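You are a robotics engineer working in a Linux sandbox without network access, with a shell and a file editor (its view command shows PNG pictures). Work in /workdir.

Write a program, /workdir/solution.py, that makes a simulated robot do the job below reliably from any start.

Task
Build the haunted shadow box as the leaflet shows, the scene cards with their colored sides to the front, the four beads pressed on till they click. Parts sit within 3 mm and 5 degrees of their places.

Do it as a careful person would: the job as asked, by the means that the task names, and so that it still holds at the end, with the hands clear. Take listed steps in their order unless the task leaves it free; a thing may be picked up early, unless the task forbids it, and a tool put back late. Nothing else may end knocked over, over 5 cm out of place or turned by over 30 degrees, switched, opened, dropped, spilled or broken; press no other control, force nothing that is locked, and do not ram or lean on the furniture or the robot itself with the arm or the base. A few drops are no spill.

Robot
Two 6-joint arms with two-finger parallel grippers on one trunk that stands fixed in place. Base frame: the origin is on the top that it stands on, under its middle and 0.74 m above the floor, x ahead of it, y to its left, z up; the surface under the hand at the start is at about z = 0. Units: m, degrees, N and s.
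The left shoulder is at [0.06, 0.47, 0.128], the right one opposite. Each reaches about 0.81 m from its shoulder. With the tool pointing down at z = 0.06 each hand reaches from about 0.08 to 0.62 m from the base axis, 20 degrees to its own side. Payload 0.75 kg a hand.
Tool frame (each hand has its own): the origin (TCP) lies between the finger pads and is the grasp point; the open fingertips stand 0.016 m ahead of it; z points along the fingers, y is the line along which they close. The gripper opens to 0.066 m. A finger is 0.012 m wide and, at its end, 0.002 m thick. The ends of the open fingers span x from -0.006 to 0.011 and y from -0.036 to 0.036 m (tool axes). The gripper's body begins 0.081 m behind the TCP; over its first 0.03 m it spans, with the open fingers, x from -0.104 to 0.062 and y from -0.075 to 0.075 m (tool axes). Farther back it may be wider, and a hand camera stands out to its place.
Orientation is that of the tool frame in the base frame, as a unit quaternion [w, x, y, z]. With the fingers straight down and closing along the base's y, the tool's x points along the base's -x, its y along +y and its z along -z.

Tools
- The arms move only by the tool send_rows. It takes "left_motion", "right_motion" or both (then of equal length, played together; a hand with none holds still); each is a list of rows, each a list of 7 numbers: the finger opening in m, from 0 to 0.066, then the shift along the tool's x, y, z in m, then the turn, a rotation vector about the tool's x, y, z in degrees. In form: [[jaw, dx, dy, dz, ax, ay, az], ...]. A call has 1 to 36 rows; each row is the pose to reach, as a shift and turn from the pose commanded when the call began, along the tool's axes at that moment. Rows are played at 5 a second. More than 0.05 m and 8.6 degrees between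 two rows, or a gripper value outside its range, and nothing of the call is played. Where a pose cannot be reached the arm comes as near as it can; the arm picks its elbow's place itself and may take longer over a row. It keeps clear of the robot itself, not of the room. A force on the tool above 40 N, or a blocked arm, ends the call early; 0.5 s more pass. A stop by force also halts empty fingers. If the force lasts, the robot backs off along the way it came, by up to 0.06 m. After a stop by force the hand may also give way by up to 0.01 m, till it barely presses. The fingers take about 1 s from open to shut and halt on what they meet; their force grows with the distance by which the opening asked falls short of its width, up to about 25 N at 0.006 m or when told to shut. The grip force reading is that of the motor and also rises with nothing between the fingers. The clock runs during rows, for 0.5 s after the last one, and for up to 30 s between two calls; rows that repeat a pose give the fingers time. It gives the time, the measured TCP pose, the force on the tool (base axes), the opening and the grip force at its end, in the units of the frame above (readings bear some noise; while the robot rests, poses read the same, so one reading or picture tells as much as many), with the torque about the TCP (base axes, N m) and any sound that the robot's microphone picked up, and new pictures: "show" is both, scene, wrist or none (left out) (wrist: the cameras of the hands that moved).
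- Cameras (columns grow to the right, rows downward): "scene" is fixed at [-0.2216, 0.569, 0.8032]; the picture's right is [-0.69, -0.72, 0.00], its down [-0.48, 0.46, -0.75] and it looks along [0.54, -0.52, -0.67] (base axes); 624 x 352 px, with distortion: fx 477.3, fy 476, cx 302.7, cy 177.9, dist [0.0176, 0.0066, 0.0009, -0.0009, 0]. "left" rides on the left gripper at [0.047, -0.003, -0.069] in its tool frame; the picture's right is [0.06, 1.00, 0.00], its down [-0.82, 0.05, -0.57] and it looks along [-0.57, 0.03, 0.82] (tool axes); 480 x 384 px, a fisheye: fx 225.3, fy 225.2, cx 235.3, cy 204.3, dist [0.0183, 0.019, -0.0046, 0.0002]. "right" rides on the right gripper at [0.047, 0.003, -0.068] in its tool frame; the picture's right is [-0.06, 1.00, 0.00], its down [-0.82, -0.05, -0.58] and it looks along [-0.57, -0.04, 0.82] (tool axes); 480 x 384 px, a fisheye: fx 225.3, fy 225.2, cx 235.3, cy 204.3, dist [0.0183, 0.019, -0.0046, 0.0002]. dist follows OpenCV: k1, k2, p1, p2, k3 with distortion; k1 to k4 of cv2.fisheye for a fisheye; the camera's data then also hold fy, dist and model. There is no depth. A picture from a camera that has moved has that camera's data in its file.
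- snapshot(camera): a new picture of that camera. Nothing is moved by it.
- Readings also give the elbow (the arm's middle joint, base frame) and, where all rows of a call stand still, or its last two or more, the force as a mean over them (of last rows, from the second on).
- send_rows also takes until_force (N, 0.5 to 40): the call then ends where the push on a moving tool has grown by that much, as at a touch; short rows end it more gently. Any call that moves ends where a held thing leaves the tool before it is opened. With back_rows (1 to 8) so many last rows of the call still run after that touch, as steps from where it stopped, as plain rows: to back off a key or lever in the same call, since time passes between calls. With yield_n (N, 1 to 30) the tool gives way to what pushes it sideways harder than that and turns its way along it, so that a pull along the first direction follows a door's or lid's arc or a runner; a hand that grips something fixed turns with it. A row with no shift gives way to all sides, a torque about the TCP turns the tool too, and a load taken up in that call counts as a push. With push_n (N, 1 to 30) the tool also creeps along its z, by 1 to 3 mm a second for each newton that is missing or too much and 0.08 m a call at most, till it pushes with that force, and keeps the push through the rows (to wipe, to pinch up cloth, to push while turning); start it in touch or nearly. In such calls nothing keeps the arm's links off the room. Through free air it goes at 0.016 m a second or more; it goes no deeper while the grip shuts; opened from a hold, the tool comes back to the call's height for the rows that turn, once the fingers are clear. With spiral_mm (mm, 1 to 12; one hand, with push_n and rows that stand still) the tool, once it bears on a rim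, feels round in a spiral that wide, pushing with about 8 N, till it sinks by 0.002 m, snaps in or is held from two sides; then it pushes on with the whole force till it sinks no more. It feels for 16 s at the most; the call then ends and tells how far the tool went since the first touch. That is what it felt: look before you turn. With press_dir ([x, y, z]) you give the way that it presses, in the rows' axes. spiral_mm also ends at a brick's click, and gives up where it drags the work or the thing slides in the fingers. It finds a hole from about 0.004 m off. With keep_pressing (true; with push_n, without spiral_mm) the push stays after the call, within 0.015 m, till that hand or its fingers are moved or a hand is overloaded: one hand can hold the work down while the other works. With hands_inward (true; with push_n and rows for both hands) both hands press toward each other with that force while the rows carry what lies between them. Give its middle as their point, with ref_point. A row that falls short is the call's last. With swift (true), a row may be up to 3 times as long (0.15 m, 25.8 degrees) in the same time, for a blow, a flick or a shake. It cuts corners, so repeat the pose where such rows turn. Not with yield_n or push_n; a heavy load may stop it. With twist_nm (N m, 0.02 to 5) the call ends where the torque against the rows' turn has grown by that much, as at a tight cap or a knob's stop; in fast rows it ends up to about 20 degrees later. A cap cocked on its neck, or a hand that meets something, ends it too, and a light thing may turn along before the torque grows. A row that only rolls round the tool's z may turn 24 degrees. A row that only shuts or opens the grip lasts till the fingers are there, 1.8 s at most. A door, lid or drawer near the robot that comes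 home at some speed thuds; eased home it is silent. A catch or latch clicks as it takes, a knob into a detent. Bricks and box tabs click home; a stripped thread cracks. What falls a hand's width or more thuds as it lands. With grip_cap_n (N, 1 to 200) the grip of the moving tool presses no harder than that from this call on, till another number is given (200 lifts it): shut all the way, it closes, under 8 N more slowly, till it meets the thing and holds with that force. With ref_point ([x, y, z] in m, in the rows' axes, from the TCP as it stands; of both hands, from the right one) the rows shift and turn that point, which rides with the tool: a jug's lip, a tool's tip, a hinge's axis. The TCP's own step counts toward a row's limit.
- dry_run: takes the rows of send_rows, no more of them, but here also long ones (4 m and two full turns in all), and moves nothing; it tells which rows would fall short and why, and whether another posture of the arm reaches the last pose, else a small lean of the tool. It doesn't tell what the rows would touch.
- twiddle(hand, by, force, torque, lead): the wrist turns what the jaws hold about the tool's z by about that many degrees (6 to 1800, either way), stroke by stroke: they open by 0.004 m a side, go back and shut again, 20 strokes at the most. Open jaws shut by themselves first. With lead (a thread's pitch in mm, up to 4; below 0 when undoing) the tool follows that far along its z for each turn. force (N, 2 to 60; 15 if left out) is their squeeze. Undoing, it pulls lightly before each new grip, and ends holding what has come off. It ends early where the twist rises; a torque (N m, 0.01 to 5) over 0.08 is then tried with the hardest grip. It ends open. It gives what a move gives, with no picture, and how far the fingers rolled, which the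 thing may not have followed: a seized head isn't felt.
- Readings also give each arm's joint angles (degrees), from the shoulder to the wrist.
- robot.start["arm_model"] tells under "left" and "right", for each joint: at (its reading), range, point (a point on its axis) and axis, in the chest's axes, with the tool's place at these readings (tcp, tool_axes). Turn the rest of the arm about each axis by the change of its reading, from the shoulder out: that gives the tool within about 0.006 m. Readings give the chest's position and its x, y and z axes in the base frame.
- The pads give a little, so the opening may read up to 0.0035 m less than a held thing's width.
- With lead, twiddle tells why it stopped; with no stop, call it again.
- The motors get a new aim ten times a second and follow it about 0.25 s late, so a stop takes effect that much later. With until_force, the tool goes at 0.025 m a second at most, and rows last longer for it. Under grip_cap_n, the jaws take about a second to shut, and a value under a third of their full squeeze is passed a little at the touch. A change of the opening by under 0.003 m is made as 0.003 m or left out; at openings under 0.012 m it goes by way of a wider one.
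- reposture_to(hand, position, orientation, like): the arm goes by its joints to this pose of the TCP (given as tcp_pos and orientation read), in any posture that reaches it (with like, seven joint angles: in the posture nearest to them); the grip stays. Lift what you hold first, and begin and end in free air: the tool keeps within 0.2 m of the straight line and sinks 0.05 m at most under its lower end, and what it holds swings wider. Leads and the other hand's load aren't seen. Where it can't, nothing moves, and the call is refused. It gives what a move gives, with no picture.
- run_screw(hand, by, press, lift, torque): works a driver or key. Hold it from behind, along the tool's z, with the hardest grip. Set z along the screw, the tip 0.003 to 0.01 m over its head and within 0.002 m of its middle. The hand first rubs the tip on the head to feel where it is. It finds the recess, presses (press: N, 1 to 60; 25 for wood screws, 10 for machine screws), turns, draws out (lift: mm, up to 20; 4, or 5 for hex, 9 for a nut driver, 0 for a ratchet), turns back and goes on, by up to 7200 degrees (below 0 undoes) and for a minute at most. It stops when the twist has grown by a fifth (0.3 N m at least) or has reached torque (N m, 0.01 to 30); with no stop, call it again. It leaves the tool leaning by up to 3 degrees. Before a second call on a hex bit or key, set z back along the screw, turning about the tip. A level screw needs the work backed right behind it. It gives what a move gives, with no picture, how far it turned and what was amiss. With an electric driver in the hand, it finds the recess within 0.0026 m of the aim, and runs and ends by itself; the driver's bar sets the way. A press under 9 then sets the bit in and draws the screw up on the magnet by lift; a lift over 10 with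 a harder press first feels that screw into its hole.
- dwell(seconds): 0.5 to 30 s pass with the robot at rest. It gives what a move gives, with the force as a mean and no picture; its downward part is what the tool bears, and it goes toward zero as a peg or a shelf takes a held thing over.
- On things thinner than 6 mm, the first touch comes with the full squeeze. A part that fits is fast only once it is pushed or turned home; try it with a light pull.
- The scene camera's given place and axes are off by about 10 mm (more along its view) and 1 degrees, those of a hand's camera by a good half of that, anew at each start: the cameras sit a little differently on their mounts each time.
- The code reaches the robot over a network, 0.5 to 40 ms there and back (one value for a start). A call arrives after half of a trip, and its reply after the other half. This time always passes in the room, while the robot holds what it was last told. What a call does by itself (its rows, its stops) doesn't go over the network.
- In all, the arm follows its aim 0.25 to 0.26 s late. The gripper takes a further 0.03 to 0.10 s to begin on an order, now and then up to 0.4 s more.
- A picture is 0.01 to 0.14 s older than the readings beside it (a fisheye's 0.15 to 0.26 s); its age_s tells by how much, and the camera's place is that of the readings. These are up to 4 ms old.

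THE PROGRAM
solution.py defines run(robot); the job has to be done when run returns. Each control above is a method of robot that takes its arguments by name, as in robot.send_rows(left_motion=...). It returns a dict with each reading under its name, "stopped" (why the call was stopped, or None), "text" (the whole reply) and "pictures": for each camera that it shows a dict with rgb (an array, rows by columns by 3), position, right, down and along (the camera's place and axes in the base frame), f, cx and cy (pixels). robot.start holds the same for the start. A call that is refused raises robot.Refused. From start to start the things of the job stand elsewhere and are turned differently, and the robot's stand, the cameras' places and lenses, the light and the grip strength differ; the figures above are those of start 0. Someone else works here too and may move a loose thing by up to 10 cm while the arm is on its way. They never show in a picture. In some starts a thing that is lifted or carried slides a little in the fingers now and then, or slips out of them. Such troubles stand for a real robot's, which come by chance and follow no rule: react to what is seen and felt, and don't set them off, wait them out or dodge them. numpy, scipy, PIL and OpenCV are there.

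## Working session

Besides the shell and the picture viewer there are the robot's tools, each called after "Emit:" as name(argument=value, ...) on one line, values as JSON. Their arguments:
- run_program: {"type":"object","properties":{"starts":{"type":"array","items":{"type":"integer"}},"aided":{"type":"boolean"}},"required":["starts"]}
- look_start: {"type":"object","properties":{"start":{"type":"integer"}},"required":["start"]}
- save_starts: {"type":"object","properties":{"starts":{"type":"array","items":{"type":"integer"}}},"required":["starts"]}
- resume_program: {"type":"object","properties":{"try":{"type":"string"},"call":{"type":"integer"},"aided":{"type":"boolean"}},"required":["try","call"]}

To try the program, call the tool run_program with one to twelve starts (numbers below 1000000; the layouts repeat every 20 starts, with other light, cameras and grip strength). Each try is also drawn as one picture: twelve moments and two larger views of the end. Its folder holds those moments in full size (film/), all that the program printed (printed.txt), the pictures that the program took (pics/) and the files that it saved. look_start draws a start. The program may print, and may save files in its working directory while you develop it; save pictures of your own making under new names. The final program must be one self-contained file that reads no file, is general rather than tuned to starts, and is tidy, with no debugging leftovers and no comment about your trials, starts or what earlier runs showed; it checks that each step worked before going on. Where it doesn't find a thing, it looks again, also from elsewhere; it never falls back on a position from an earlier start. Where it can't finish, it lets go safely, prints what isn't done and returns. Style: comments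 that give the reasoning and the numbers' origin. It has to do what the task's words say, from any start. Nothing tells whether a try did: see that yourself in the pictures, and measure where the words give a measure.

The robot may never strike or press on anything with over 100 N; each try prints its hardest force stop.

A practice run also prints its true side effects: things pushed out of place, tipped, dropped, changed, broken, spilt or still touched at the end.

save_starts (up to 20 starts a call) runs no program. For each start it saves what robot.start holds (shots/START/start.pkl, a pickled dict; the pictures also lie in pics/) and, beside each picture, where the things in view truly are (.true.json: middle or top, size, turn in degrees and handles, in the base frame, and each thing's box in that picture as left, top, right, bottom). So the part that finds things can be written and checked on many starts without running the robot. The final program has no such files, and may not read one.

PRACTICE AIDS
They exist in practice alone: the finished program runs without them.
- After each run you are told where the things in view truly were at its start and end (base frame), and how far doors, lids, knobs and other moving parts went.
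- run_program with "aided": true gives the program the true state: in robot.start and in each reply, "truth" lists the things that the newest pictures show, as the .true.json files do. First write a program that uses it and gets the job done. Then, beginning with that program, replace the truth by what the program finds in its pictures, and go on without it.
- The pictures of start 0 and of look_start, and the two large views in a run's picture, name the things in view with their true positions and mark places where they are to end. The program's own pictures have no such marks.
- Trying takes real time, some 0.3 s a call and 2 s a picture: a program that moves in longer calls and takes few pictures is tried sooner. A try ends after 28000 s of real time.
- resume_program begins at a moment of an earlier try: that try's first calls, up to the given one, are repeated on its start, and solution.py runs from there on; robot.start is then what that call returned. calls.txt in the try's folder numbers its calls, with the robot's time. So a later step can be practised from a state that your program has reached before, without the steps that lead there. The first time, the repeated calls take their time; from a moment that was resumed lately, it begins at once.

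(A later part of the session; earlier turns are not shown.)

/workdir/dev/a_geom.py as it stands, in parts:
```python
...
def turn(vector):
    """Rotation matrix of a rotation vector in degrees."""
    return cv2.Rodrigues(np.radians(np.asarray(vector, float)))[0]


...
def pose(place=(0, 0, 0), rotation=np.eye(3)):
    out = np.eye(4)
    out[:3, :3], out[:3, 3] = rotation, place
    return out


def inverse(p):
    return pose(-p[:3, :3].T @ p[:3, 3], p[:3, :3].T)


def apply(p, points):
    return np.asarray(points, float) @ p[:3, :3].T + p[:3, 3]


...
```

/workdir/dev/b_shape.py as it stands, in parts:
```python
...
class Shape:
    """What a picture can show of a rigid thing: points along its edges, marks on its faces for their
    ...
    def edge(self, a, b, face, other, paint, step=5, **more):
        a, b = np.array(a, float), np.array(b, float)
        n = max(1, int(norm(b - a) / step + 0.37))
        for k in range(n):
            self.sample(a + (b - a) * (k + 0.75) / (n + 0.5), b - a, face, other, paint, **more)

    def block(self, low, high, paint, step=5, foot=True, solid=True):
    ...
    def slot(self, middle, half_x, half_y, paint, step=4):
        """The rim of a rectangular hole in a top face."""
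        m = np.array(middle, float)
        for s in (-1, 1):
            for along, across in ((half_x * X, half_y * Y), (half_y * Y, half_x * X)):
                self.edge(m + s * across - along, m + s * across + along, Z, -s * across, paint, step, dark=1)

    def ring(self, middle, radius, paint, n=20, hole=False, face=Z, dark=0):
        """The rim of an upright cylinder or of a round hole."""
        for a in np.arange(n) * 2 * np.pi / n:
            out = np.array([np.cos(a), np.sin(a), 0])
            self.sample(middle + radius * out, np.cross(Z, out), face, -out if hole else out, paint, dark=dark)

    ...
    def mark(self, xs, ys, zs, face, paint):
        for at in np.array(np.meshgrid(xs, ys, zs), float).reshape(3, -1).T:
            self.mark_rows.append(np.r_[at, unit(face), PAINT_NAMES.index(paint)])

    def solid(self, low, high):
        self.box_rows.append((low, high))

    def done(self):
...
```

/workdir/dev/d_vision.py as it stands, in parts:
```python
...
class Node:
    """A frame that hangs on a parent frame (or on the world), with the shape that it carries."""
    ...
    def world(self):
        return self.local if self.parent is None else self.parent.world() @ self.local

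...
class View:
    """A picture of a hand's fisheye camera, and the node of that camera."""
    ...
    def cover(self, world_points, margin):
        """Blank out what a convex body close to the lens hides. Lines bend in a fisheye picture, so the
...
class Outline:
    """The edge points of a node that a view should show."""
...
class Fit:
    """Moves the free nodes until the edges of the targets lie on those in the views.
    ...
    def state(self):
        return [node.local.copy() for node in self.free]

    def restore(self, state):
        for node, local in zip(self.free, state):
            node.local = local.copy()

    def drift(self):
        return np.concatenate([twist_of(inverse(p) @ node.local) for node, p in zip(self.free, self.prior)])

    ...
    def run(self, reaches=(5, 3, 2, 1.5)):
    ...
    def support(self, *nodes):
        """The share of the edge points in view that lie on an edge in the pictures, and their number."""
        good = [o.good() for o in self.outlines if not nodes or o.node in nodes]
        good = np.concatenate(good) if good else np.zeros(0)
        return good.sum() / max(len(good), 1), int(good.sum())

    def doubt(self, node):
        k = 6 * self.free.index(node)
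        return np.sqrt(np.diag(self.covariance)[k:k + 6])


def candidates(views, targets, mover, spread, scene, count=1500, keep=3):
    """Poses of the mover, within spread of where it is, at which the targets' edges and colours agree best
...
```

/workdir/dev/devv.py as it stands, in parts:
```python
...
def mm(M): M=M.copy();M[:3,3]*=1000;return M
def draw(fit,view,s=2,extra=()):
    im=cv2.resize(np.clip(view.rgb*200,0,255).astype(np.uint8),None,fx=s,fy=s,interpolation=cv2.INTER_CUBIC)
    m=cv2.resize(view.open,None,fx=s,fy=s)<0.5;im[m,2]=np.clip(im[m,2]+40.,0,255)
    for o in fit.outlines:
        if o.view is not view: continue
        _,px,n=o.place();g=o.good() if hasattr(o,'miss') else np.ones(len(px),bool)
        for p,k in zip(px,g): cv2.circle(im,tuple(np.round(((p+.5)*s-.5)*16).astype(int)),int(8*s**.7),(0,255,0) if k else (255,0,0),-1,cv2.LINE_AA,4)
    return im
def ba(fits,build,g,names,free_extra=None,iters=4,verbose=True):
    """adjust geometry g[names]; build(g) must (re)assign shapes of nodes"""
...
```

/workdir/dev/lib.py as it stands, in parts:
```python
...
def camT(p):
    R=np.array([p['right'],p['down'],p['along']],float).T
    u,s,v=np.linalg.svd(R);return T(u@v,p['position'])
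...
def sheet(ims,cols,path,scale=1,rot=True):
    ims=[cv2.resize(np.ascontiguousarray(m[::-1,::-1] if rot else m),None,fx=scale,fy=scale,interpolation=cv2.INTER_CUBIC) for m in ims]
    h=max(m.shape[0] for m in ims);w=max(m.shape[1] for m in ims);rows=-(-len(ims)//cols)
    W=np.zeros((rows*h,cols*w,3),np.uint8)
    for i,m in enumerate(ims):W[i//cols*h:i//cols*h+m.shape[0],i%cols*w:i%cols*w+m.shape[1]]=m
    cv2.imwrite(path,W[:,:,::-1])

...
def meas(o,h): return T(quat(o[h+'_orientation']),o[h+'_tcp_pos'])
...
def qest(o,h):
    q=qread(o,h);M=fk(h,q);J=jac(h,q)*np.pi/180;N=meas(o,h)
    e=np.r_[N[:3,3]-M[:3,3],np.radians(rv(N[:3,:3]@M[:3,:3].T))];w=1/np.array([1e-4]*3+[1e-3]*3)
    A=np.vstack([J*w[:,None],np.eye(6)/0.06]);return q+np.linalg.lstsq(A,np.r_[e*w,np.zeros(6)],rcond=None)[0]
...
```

View /workdir/v/a.png

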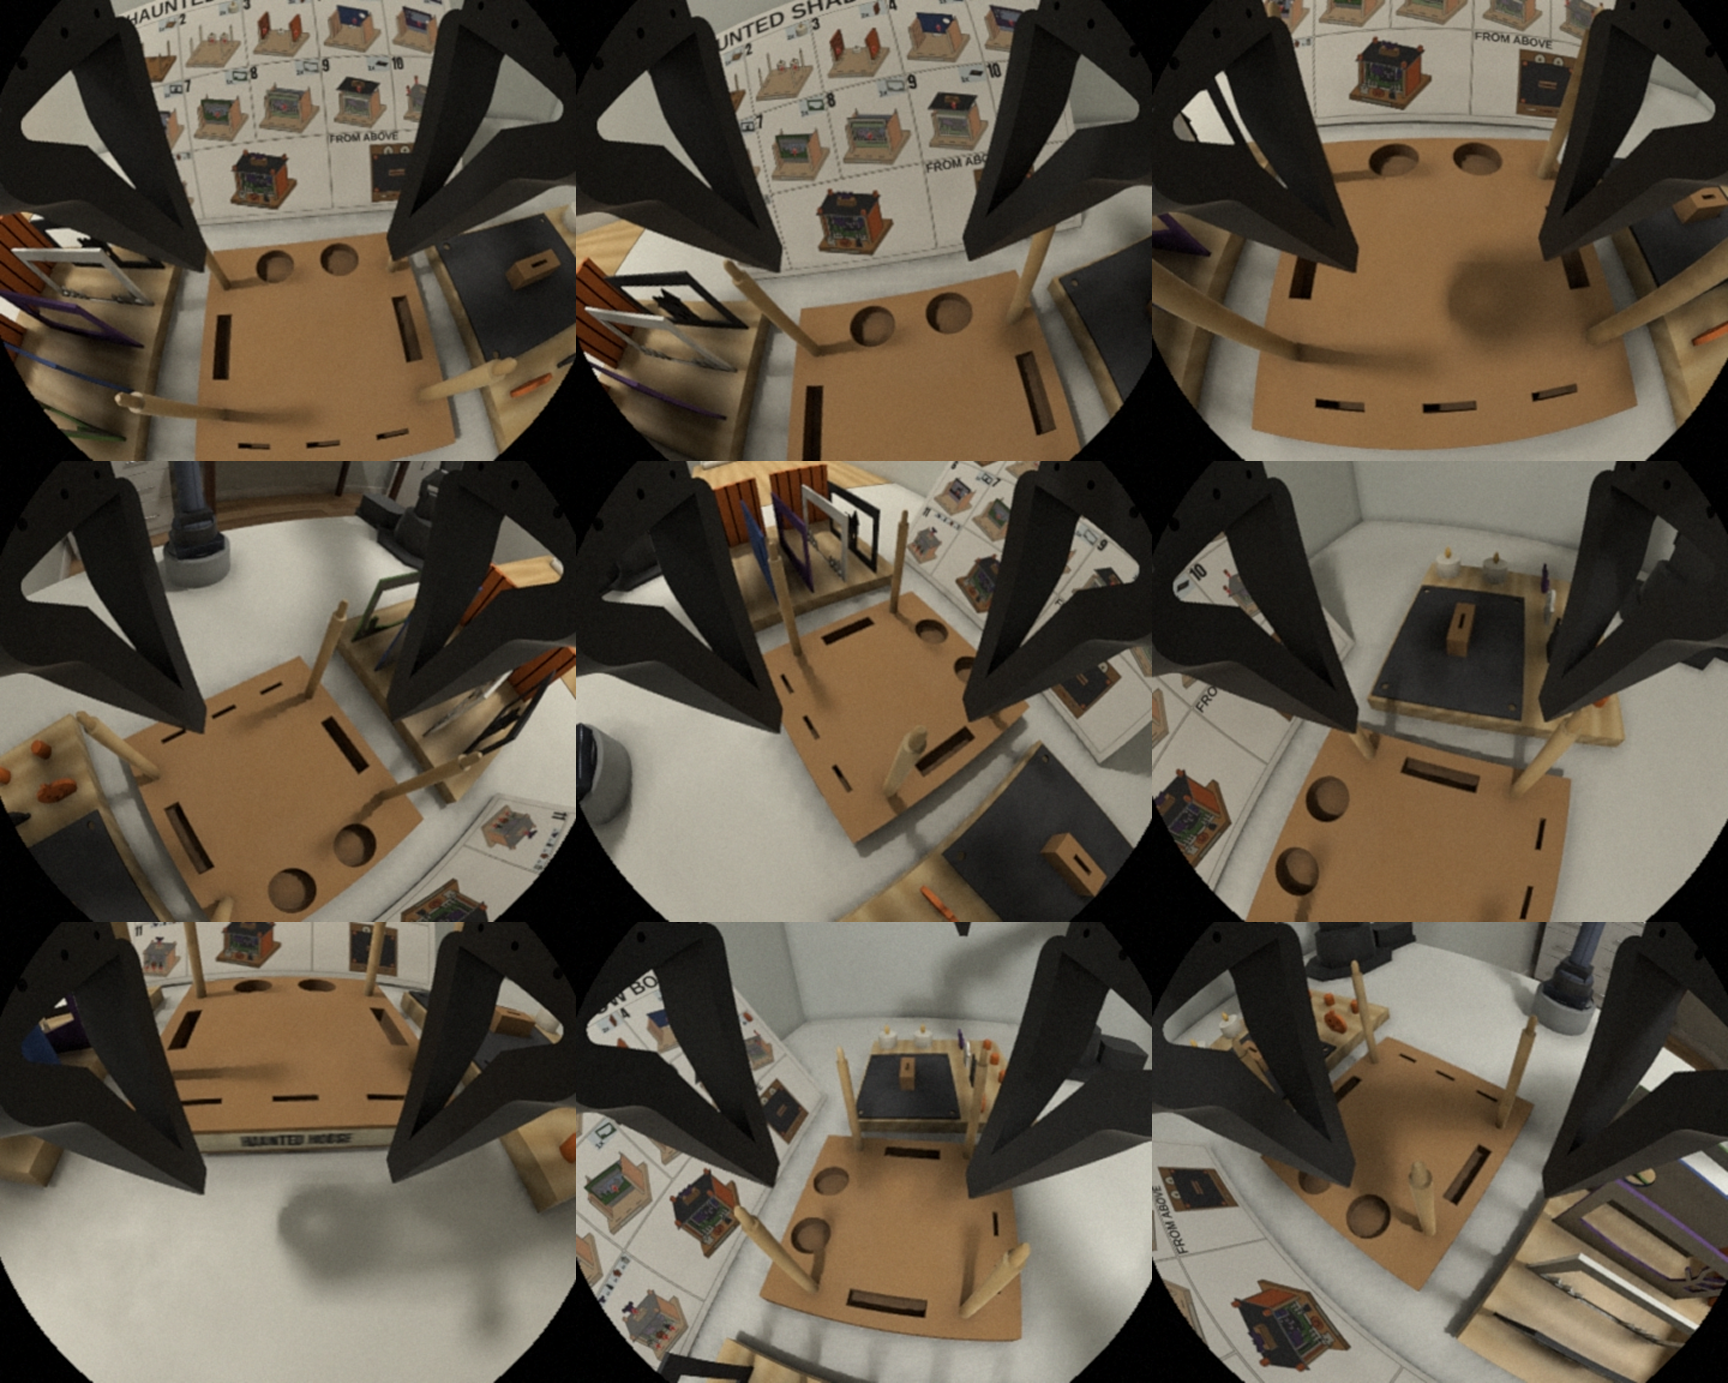

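View /workdir/v/b.png

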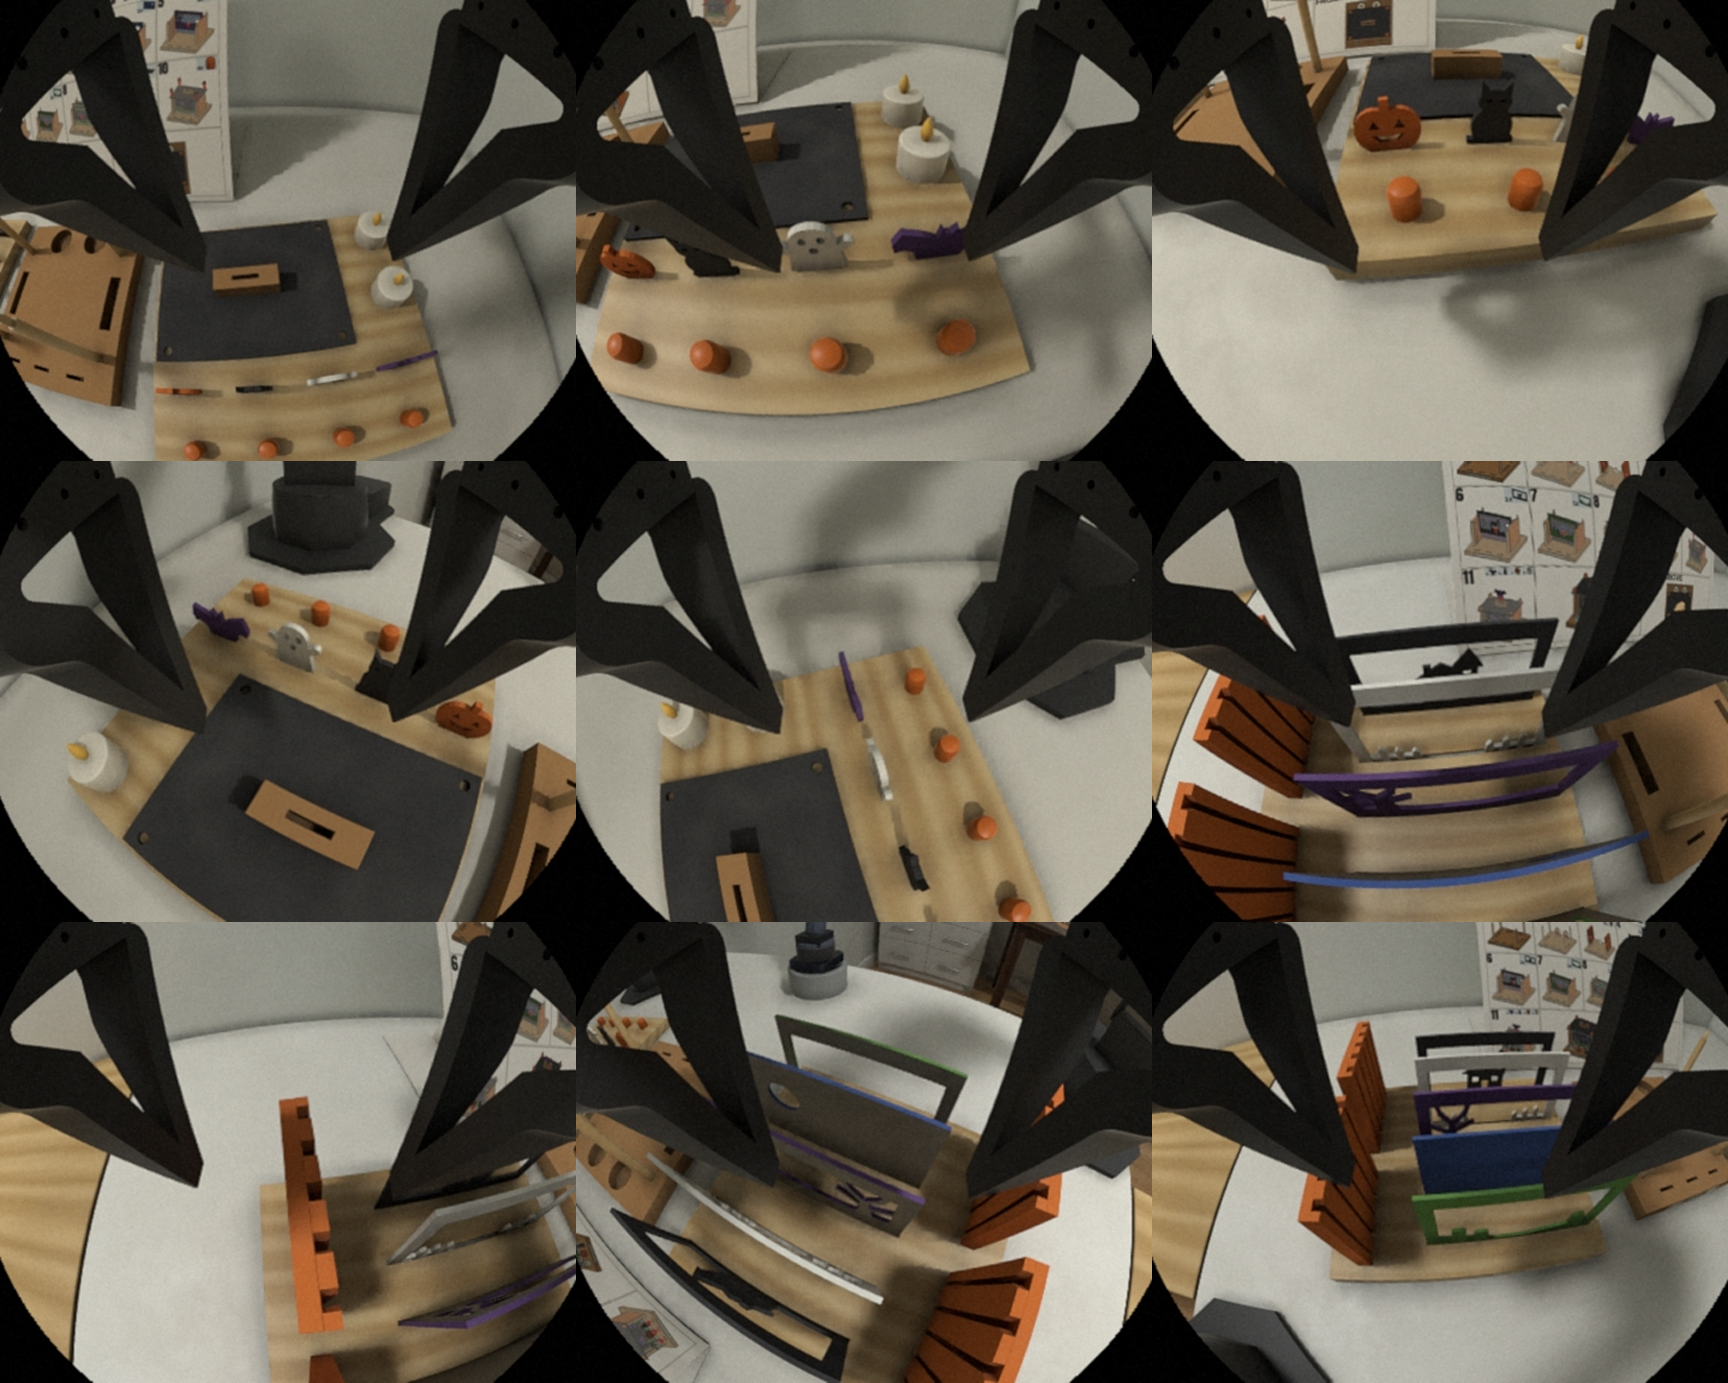

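```bash
cd /workdir/dev; cat >> devv.py <<'EOF'
FINGER=np.array([(8.25,0,16.7),(-1.55,0,16.7),(8.25,2,16.7),(-1.55,2,16.7),(-27.7,7.2,-55),(21.5,31.1,-50),(-27.7,33,-55),(28,9,-55),(28,34,-57),(19,4.5,-35)])
def mkview(p,mount=None):
    """view with free camera node; fingers masked"""
    h=p['hand'];r=p['read'];tool=Node('tool',mm(lib.meas(r,h)));m0=inverse(tool.local)@mm(lib.camT(p))
    cam=Node('cam',m0 if mount is None else mount,tool);v=View(p,cam);v.tool=tool;v.p=p;v.q=lib.qest(r,h);v.read=tool.local.copy()
    return v
def finger_shape(s):
    sh=Shape();m=np.array([1,s,1])
    A,B,C,D,E=[np.array(v)*m for v in ((8.25,0,16.69),(-1.55,0,16.69),(-27.65,7.21,-55),(21.51,31.14,-50),(8.25,1.94,16.69))]
    sh.edge(A,B,-s*Y,Z,'black',2.2)
    sh.edge(B,B+.85*(C-B),-s*Y,-X+.3*Z,'black',4.2)
    sh.edge(E,E+.7*(D-E),X+.3*Z,s*Y-.3*X,'black',3.3)
    sh.mark([3],[s*2],[10,0,-10],X-s*Y,'black')
    return sh.done()
FS={s:finger_shape(s) for s in (-1,1)}
def fit_mount(pics):
    v=mkview(pics[0]);m0=v.camera.local.copy();cam=Node('cam',m0.copy())
    class MF(Fit):
        def look(s): s.outlines=[Outline(v,n,[]) for v,ns in s.pairs for n in ns]
    m=MF([],[],{cam:[6,6,6,.5,.5,.5]},[])
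    m.pairs=[(View(p,cam),[Node('f',pose([0,s*p['read'][p['hand']+'_opening']*500,0]),None,FS[s]) for s in (-1,1)]) for p in pics]
    cam.local=candidates([m.pairs[0][0]],m.pairs[0][1],cam,[4,4,4,.5,.5,.5],[])[0]
    m.run();return cam.local
def mask(v,margin=2):
    o=v.p['read'][v.p['hand']+'_opening']*500
    for s in (-1,1): v.cover(apply(v.tool.world(),(FINGER+[0,o,0])*[1,s,1]),margin)
    return v
def truth(p,name,k=0):
    t=[t for t in p['truth'] if name in t['name']][k];return pose([t['centre'][0]*1000,t['centre'][1]*1000,0],turn(Z*(t['yaw']+90)))
def locate(v,targets,scene,spread=(12,12,12,3,3,3),keep=3,extra={}):
    """move the tool node of the view"""
    f=Fit([v],targets,{v.tool:spread,**extra},scene);best=None;s0=f.state()
    for c in candidates([v],targets,v.tool,spread,scene,keep=keep):
        f.restore(s0);v.tool.local=c;f.run();sc=f.support()[1]
        if best is None or sc>best[0]:best=(sc,f.state())
    f.restore(best[1]);f.run((2,1.5));return f
EOF
cat > t_base.py <<'EOF'
from devv import *
g=dict(hx=105,hy=100,top=19,wx=0,wy=80,wa=30.5,wb=7.3,cx=80,cy=32,cr=19,px0=-61,px1=61,py=80,pr=5,pt=129,qr=3,qt=146,fx=-86,fy=52,fa=2.3,fb=12.5)
def base(g):
    s=Shape();t=g['top']
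    s.block((-g['hx'],-g['hy'],0),(g['hx'],g['hy'],t),'brown',8,foot=False)
    for k in (-1,1):
        s.slot((g['wx'],k*g['wy'],t),g['wa'],g['wb'],'brown')
        s.ring(np.array((g['cx'],k*g['cy'],t)),g['cr'],'brown',24,hole=True,dark=1)
        for x in (g['px0'],g['px1']):
            f=np.array((x,k*g['py'],t));s.rod(f,g['pt']-t,g['pr'],'wood',14);s.solid(f-[4,4,0],f+[4,4,g['pt']-t])
            s.rod(f+Z*(g['pt']-t+2),10,g['qr'],'wood',3)
    for k in (-1,0,1): s.slot((g['fx'],k*g['fy'],t),g['fa'],g['fb'],'brown')
    s.mark([-95,-60,-30,0,30,55,95],[-90,-60,-30,0,30,60,90],[t],Z,'brown')
    return s.done()
if __name__=='__main__':
  fits=[];nodes=[];t0=time.time()
  for st in (0,7,9):
    log=pickle.load(open(f'../runs/008_start{st}/log.pkl','rb'))
    M={'right':fit_mount(log[20:25]),'left':fit_mount(log[36:41])}
    for i in list(range(20))+list(range(28,36)):
        p=log[i]
        try: n=Node('base',truth(p,'base'),None,base(g))
        except IndexError: continue
        v=mask(mkview(p,M[p['hand']]));f=locate(v,[n],[n]);f.tag=(st,i);print(st,i,np.round(f.support(),2),f.drift(),f.doubt(v.tool))
        if f.support()[0]>.4 and f.support()[1]>90:fits.append(f);nodes.append(n)
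  print(time.time()-t0)
  def build(g):
    s=base(g)
    for n in nodes:n.shape=s
  ba(fits,build,g,[k for k in g if k not in('hx','top','qt','pt')],iters=4)
  pickle.dump([(f.tag,f.views[0].p['hand'],f.views[0].q,f.views[0].read,f.views[0].tool.local,f.covariance,f.support()) for f in fits],open('/tmp/bias.pkl','wb'))
  lib.sheet([draw(fits[i],fits[i].views[0]) for i in (0,5,9,22)],2,'../v/a.png',.9)
EOF
time python t_base.py
```

```text
0 0 [  0.92 285.  ] [ 3.07  3.05  4.17  0.51 -2.55 -3.94] [0.19 1.05 0.25 0.31 0.08 0.06]
0 1 [  0.95 281.  ] [-2.79  2.83  3.68  2.1  -0.32 -3.96] [0.46 0.54 0.33 0.16 0.15 0.09]
0 2 [  0.89 264.  ] [ 2.35  3.05  4.79  0.4  -2.56 -3.75] [0.23 0.52 0.38 0.15 0.11 0.11]
0 3 [  0.97 194.  ] [ 1.76  3.53  5.1   0.68 -1.74 -4.18] [0.38 0.65 0.28 0.24 0.15 0.1 ]
0 4 [  0.86 233.  ] [ 2.    4.02  4.71  0.95 -2.59 -3.79] [0.11 0.43 0.17 0.18 0.08 0.05]
0 5 [  0.87 165.  ] [ 1.44  3.15  4.81  0.75 -2.71 -3.88] [0.31 0.45 0.14 0.21 0.15 0.09]
0 6 [  0.84 212.  ] [ 1.86  3.65  5.29  0.8  -2.66 -3.73] [0.09 0.26 0.17 0.13 0.07 0.07]
0 7 [  0.92 285.  ] [ 2.91  2.93  4.65  0.41 -2.56 -4.  ] [0.17 0.92 0.24 0.28 0.08 0.06]
0 8 [  0.92 283.  ] [-3.72  1.64  4.46  1.9   0.68 -4.02] [0.35 0.41 0.24 0.13 0.12 0.07]
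0 9 [  0.87 271.  ] [-1.4  -2.29  4.42  0.26  1.56 -3.85] [0.29 0.59 0.24 0.18 0.1  0.08]
0 10 [  0.96 226.  ] [-1.48 -2.93  4.35 -0.09  1.74 -4.13] [0.69 0.56 0.71 0.17 0.26 0.12]
0 11 [  0.94 252.  ] [-3.35 -1.17  3.72  1.57  1.04 -3.65] [0.26 0.25 0.5  0.1  0.13 0.09]
0 12 [  0.9 262. ] [-2.64  3.08  3.7   2.58 -0.44 -3.73] [0.44 0.32 0.72 0.11 0.21 0.09]
0 13 [  0.9 253. ] [ 1.33  3.55  4.41  0.76 -2.68 -3.83] [0.37 0.29 0.47 0.1  0.14 0.1 ]
0 14 [  0.96 279.  ] [ 3.91 -0.46  5.45 -2.31 -1.54 -3.48] [0.34 0.34 0.31 0.12 0.1  0.09]
0 15 [  0.9 171. ] [ 3.66  3.6   2.83 -1.08 -1.66 -3.35] [0.71 0.86 0.49 0.31 0.25 0.12]
0 16 [  0.94 273.  ] [ 2.31  3.75  6.57  0.3  -2.87 -3.61] [0.47 0.48 0.85 0.13 0.19 0.1 ]
0 17 [  0.9 266. ] [ 2.52  1.97  6.57  0.17 -2.47 -4.63] [0.22 0.41 0.55 0.11 0.15 0.1 ]
0 18 [  0.89 232.  ] [ 1.08  2.23  7.3   0.32 -2.56 -4.38] [0.25 0.4  0.4  0.1  0.12 0.11]
0 19 [  0.93 261.  ] [ 4.64  2.68  4.96  0.51 -1.68 -5.17] [0.34 0.42 0.67 0.11 0.16 0.1 ]
0 28 [  0.95 258.  ] [ 2.51 -5.5   1.76 -1.58 -3.96  8.05] [0.48 0.57 0.34 0.17 0.15 0.1 ]
0 29 [  0.9 272. ] [-3.14 -2.27  1.44 -3.78  0.01  8.16] [0.29 0.36 0.38 0.11 0.11 0.09]
0 30 [  0.94 302.  ] [ 2.46 -5.89  1.88 -1.4  -4.05  7.94] [0.38 0.46 0.33 0.14 0.12 0.08]
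0 31 [  0.91 258.  ] [-4.57 -2.46  1.83 -4.17 -0.29  6.97] [0.46 0.22 0.76 0.09 0.21 0.07]
0 32 [  0.96 253.  ] [-3.06 -0.54  2.   -3.66  0.59  6.4 ] [0.29 0.2  0.54 0.1  0.13 0.08]
0 33 [  0.93 241.  ] [-2.56  3.77  1.7  -0.47  3.9   6.71] [0.41 0.2  0.73 0.09 0.2  0.07]
0 34 [  0.93 213.  ] [ 1.1  -5.95  0.28 -1.46 -4.14  6.79] [0.71 0.29 1.02 0.14 0.26 0.08]
0 35 [  0.89 144.  ] [-0.52 -6.66 -0.53 -0.46 -3.89  7.2 ] [1.17 1.24 3.94 0.28 0.45 0.22]
7 0 [  0.94 314.  ] [ 4.99  5.25 -0.8  -2.89 -0.97  2.13] [0.24 1.01 0.29 0.29 0.09 0.07]
7 1 [  0.97 317.  ] [-3.64  7.47 -1.13 -0.62 -2.84  2.22] [0.51 0.58 0.33 0.17 0.16 0.08]
7 2 [  0.93 251.  ] [ 6.23  8.43  0.07 -2.44 -0.91  1.91] [0.29 0.53 0.4  0.15 0.12 0.12]
7 3 [  0.98 194.  ] [ 2.66  6.92 -1.16 -2.36 -1.    2.31] [0.48 0.68 0.39 0.26 0.16 0.11]
7 4 [  0.87 263.  ] [ 4.78  7.8  -0.09 -2.47 -0.89  2.06] [0.11 0.45 0.18 0.19 0.08 0.06]
7 5 [  0.86 185.  ] [ 4.74  6.71  0.12 -2.59 -1.15  2.14] [0.17 0.39 0.14 0.18 0.11 0.06]
7 6 [  0.83 220.  ] [ 4.87  7.94  0.14 -2.61 -0.86  2.2 ] [0.09 0.32 0.17 0.16 0.07 0.08]
7 7 [  0.93 309.  ] [ 4.56  6.17 -0.75 -2.75 -1.02  2.23] [0.2  0.92 0.29 0.28 0.09 0.07]
7 8 [  0.95 275.  ] [-7.46  3.84 -1.36  0.34 -2.57  2.14] [0.31 0.48 0.25 0.15 0.1  0.08]
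7 9 [  0.88 288.  ] [-7.24 -4.28 -0.73  2.44 -1.01  2.24] [0.26 0.48 0.24 0.15 0.09 0.08]
7 10 [  0.95 253.  ] [-4.51 -4.82 -0.01  2.26 -0.97  2.03] [0.56 0.24 0.56 0.1  0.21 0.08]
7 11 [  0.96 273.  ] [-5.94  1.13  0.14  0.41 -2.64  1.9 ] [0.28 0.24 0.45 0.09 0.12 0.09]
7 12 [  0.98 255.  ] [-4.04  8.48 -0.36 -0.91 -2.76  2.05] [0.47 0.28 0.74 0.11 0.21 0.09]
7 13 [  0.95 251.  ] [ 5.24  7.57  0.1  -2.6  -0.6   2.01] [0.4  0.29 0.44 0.09 0.15 0.09]
7 14 [  0.96 289.  ] [ 8.3  -2.8   0.02 -1.4   2.34  2.23] [0.35 0.36 0.34 0.13 0.11 0.09]
7 15 [  0.95 189.  ] [ 9.41  0.25 -0.97 -1.3   1.42  2.28] [0.72 0.84 0.42 0.28 0.24 0.14]
7 16 [  0.95 261.  ] [ 6.86  7.33  0.55 -2.77 -0.42  1.87] [0.49 0.45 0.8  0.11 0.19 0.1 ]
7 17 [  0.98 291.  ] [ 6.11  7.82  0.17 -2.83 -0.34  2.21] [0.23 0.41 0.55 0.1  0.14 0.1 ]
7 18 [  0.93 223.  ] [ 6.19  7.8   1.27 -2.88 -0.43  2.04] [0.28 0.46 0.46 0.11 0.12 0.13]
7 19 [  0.95 260.  ] [ 3.56  9.24 -0.4  -2.45 -1.51  2.5 ] [0.34 0.53 0.66 0.12 0.15 0.1 ]
7 28 [  0.93 287.  ] [ 1.59  0.35  1.86 -0.6  -0.22  0.98] [0.42 0.42 0.29 0.13 0.13 0.08]
7 29 [  0.93 267.  ] [ 1.89 -0.06  1.75 -0.1   0.01  0.76] [0.34 0.33 0.41 0.1  0.13 0.1 ]
7 30 [  0.9 291. ] [ 1.84  0.68  2.37 -0.46 -0.43  0.91] [0.43 0.49 0.34 0.14 0.14 0.09]
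7 31 [  0.89 252.  ] [ 0.96 -0.08  2.01 -0.18  0.37  0.91] [0.54 0.28 0.87 0.1  0.24 0.08]
7 32 [  0.96 253.  ] [ 0.82  2.06  2.27  0.26 -0.01  0.81] [0.3  0.25 0.53 0.11 0.13 0.08]
7 33 [  0.92 251.  ] [ 1.55  1.43  2.12  0.48 -0.15  1.2 ] [0.43 0.21 0.76 0.09 0.2  0.08]
7 34 [  0.91 233.  ] [ 1.47  0.77  2.02 -0.44 -0.35  0.85] [0.58 0.29 0.85 0.13 0.22 0.08]
7 35 [ 0.94 78.  ] [ 0.44  1.93  2.02 -0.3  -0.22  0.75] [3.45 1.95 4.03 0.44 0.62 0.51]
9 0 [  0.92 259.  ] [ 2.87  8.82  3.72 -0.67 -5.23 -1.76] [0.23 0.48 0.26 0.15 0.1  0.06]
9 1 [  0.98 295.  ] [-9.08  5.41  2.97  3.79 -2.26 -2.14] [0.38 0.46 0.29 0.14 0.13 0.08]
9 2 [  0.86 285.  ] [ 1.9  11.75  4.63 -0.73 -5.3  -1.24] [0.21 0.45 0.31 0.13 0.09 0.09]
9 3 [  0.97 186.  ] [ 1.29 10.05  3.75 -0.23 -4.38 -2.89] [0.37 0.64 0.29 0.25 0.15 0.1 ]
9 4 [  0.87 199.  ] [ 1.73 11.06  4.42 -0.04 -5.43 -1.68] [0.14 0.52 0.17 0.21 0.09 0.06]
9 5 [  0.88 162.  ] [ 0.38  9.9   4.53 -0.17 -5.22 -1.86] [0.29 0.43 0.13 0.21 0.15 0.09]
9 6 [  0.81 192.  ] [ 1.74 10.23  4.9  -0.7  -5.2  -2.05] [0.1  0.19 0.15 0.1  0.08 0.06]
9 7 [  0.93 285.  ] [ 2.56  9.45  3.63 -0.7  -5.13 -1.78] [0.18 0.41 0.23 0.13 0.08 0.06]
9 8 [  0.93 243.  ] [-9.64  1.21  3.4   4.39 -0.36 -2.06] [0.47 0.41 0.26 0.14 0.15 0.1 ]
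9 9 [  0.88 259.  ] [-4.8  -7.21  3.97  2.84  3.53 -1.7 ] [0.31 0.4  0.24 0.13 0.11 0.08]
9 10 [  0.96 218.  ] [-3.54 -8.09  4.08  1.75  3.69 -2.14] [0.48 0.45 0.57 0.14 0.19 0.12]
9 11 [  0.93 255.  ] [-9.27 -1.86  3.43  4.33  0.88 -1.32] [0.27 0.48 0.48 0.15 0.11 0.12]
9 12 [  0.92 242.  ] [-9.88  6.17  3.35  4.19 -2.72 -1.76] [0.46 0.28 0.73 0.09 0.21 0.09]
9 13 [  0.94 263.  ] [ 1.3  11.4   3.92 -0.07 -5.32 -1.83] [0.4  0.23 0.45 0.09 0.15 0.08]
9 14 [  0.91 284.  ] [11.74  2.34  4.59 -5.21 -1.34 -1.29] [0.35 0.34 0.3  0.12 0.11 0.09]
9 15 [  0.92 185.  ] [ 9.21  6.13  2.44 -3.87 -1.88 -1.3 ] [0.47 0.54 0.32 0.2  0.18 0.12]
9 16 [  0.94 305.  ] [ 2.34 13.23  5.54 -1.07 -5.28 -1.6 ] [0.49 0.39 0.79 0.11 0.19 0.09]
9 17 [  0.91 262.  ] [ 3.41 12.03  5.82 -1.32 -4.64 -3.33] [0.21 0.37 0.58 0.09 0.15 0.09]
9 18 [  0.91 244.  ] [ 2.14 12.59  6.55 -1.3  -4.95 -2.77] [0.23 0.35 0.39 0.09 0.11 0.11]
9 19 [  0.9 224. ] [ 3.8  14.16  4.65 -0.49 -3.94 -4.38] [0.37 0.5  0.79 0.12 0.17 0.11]
9 28 [  0.93 301.  ] [ 2.89  2.07 -0.2   1.52  2.1  -1.59] [0.46 0.41 0.27 0.12 0.14 0.07]
9 29 [  0.95 282.  ] [ 2.86 -0.78 -0.66  2.92 -0.9  -2.25] [0.37 0.36 0.4  0.11 0.13 0.09]
9 30 [  0.96 321.  ] [ 2.97  2.72  0.12  1.45  2.23 -1.81] [0.37 0.35 0.3  0.1  0.12 0.08]
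9 31 [  0.91 252.  ] [ 2.79 -2.21  1.05  3.08 -0.54 -1.19] [0.49 0.26 0.8  0.1  0.22 0.07]
9 32 [  0.96 281.  ] [ 3.02  1.49  0.66  3.61 -1.43 -0.47] [0.34 0.25 0.5  0.11 0.13 0.08]
9 33 [  0.94 259.  ] [ 1.91 -1.18  0.    0.36 -3.59 -0.07] [0.36 0.17 0.61 0.08 0.17 0.07]
9 34 [  0.97 267.  ] [ 4.15  2.27  0.84  1.6   2.61 -1.14] [0.41 0.28 0.77 0.13 0.17 0.07]
9 35 [  0.92 117.  ] [ 7.16  0.99  0.61  1.09  2.86 -1.87] [1.74 1.33 2.7  0.36 0.37 0.3 ]
14.131021976470947
rms 0.225 hy=100.08±0.04 wx=0.00±0.05 wy=80.12±0.03 wa=30.34±0.04 wb=7.17±0.02 cx=79.05±0.04 cy=32.04±0.03 cr=19.02±0.02 px0=-60.01±0.05 px1=60.24±0.08 py=80.19±0.04 pr=4.96±0.02 qr=2.99±0.02 fx=-85.04±0.04 fy=52.03±0.06 fa=2.21±0.02 fb=12.33±0.05
real	0m18.978s
user	0m17.661s
sys	0m1.490s
```

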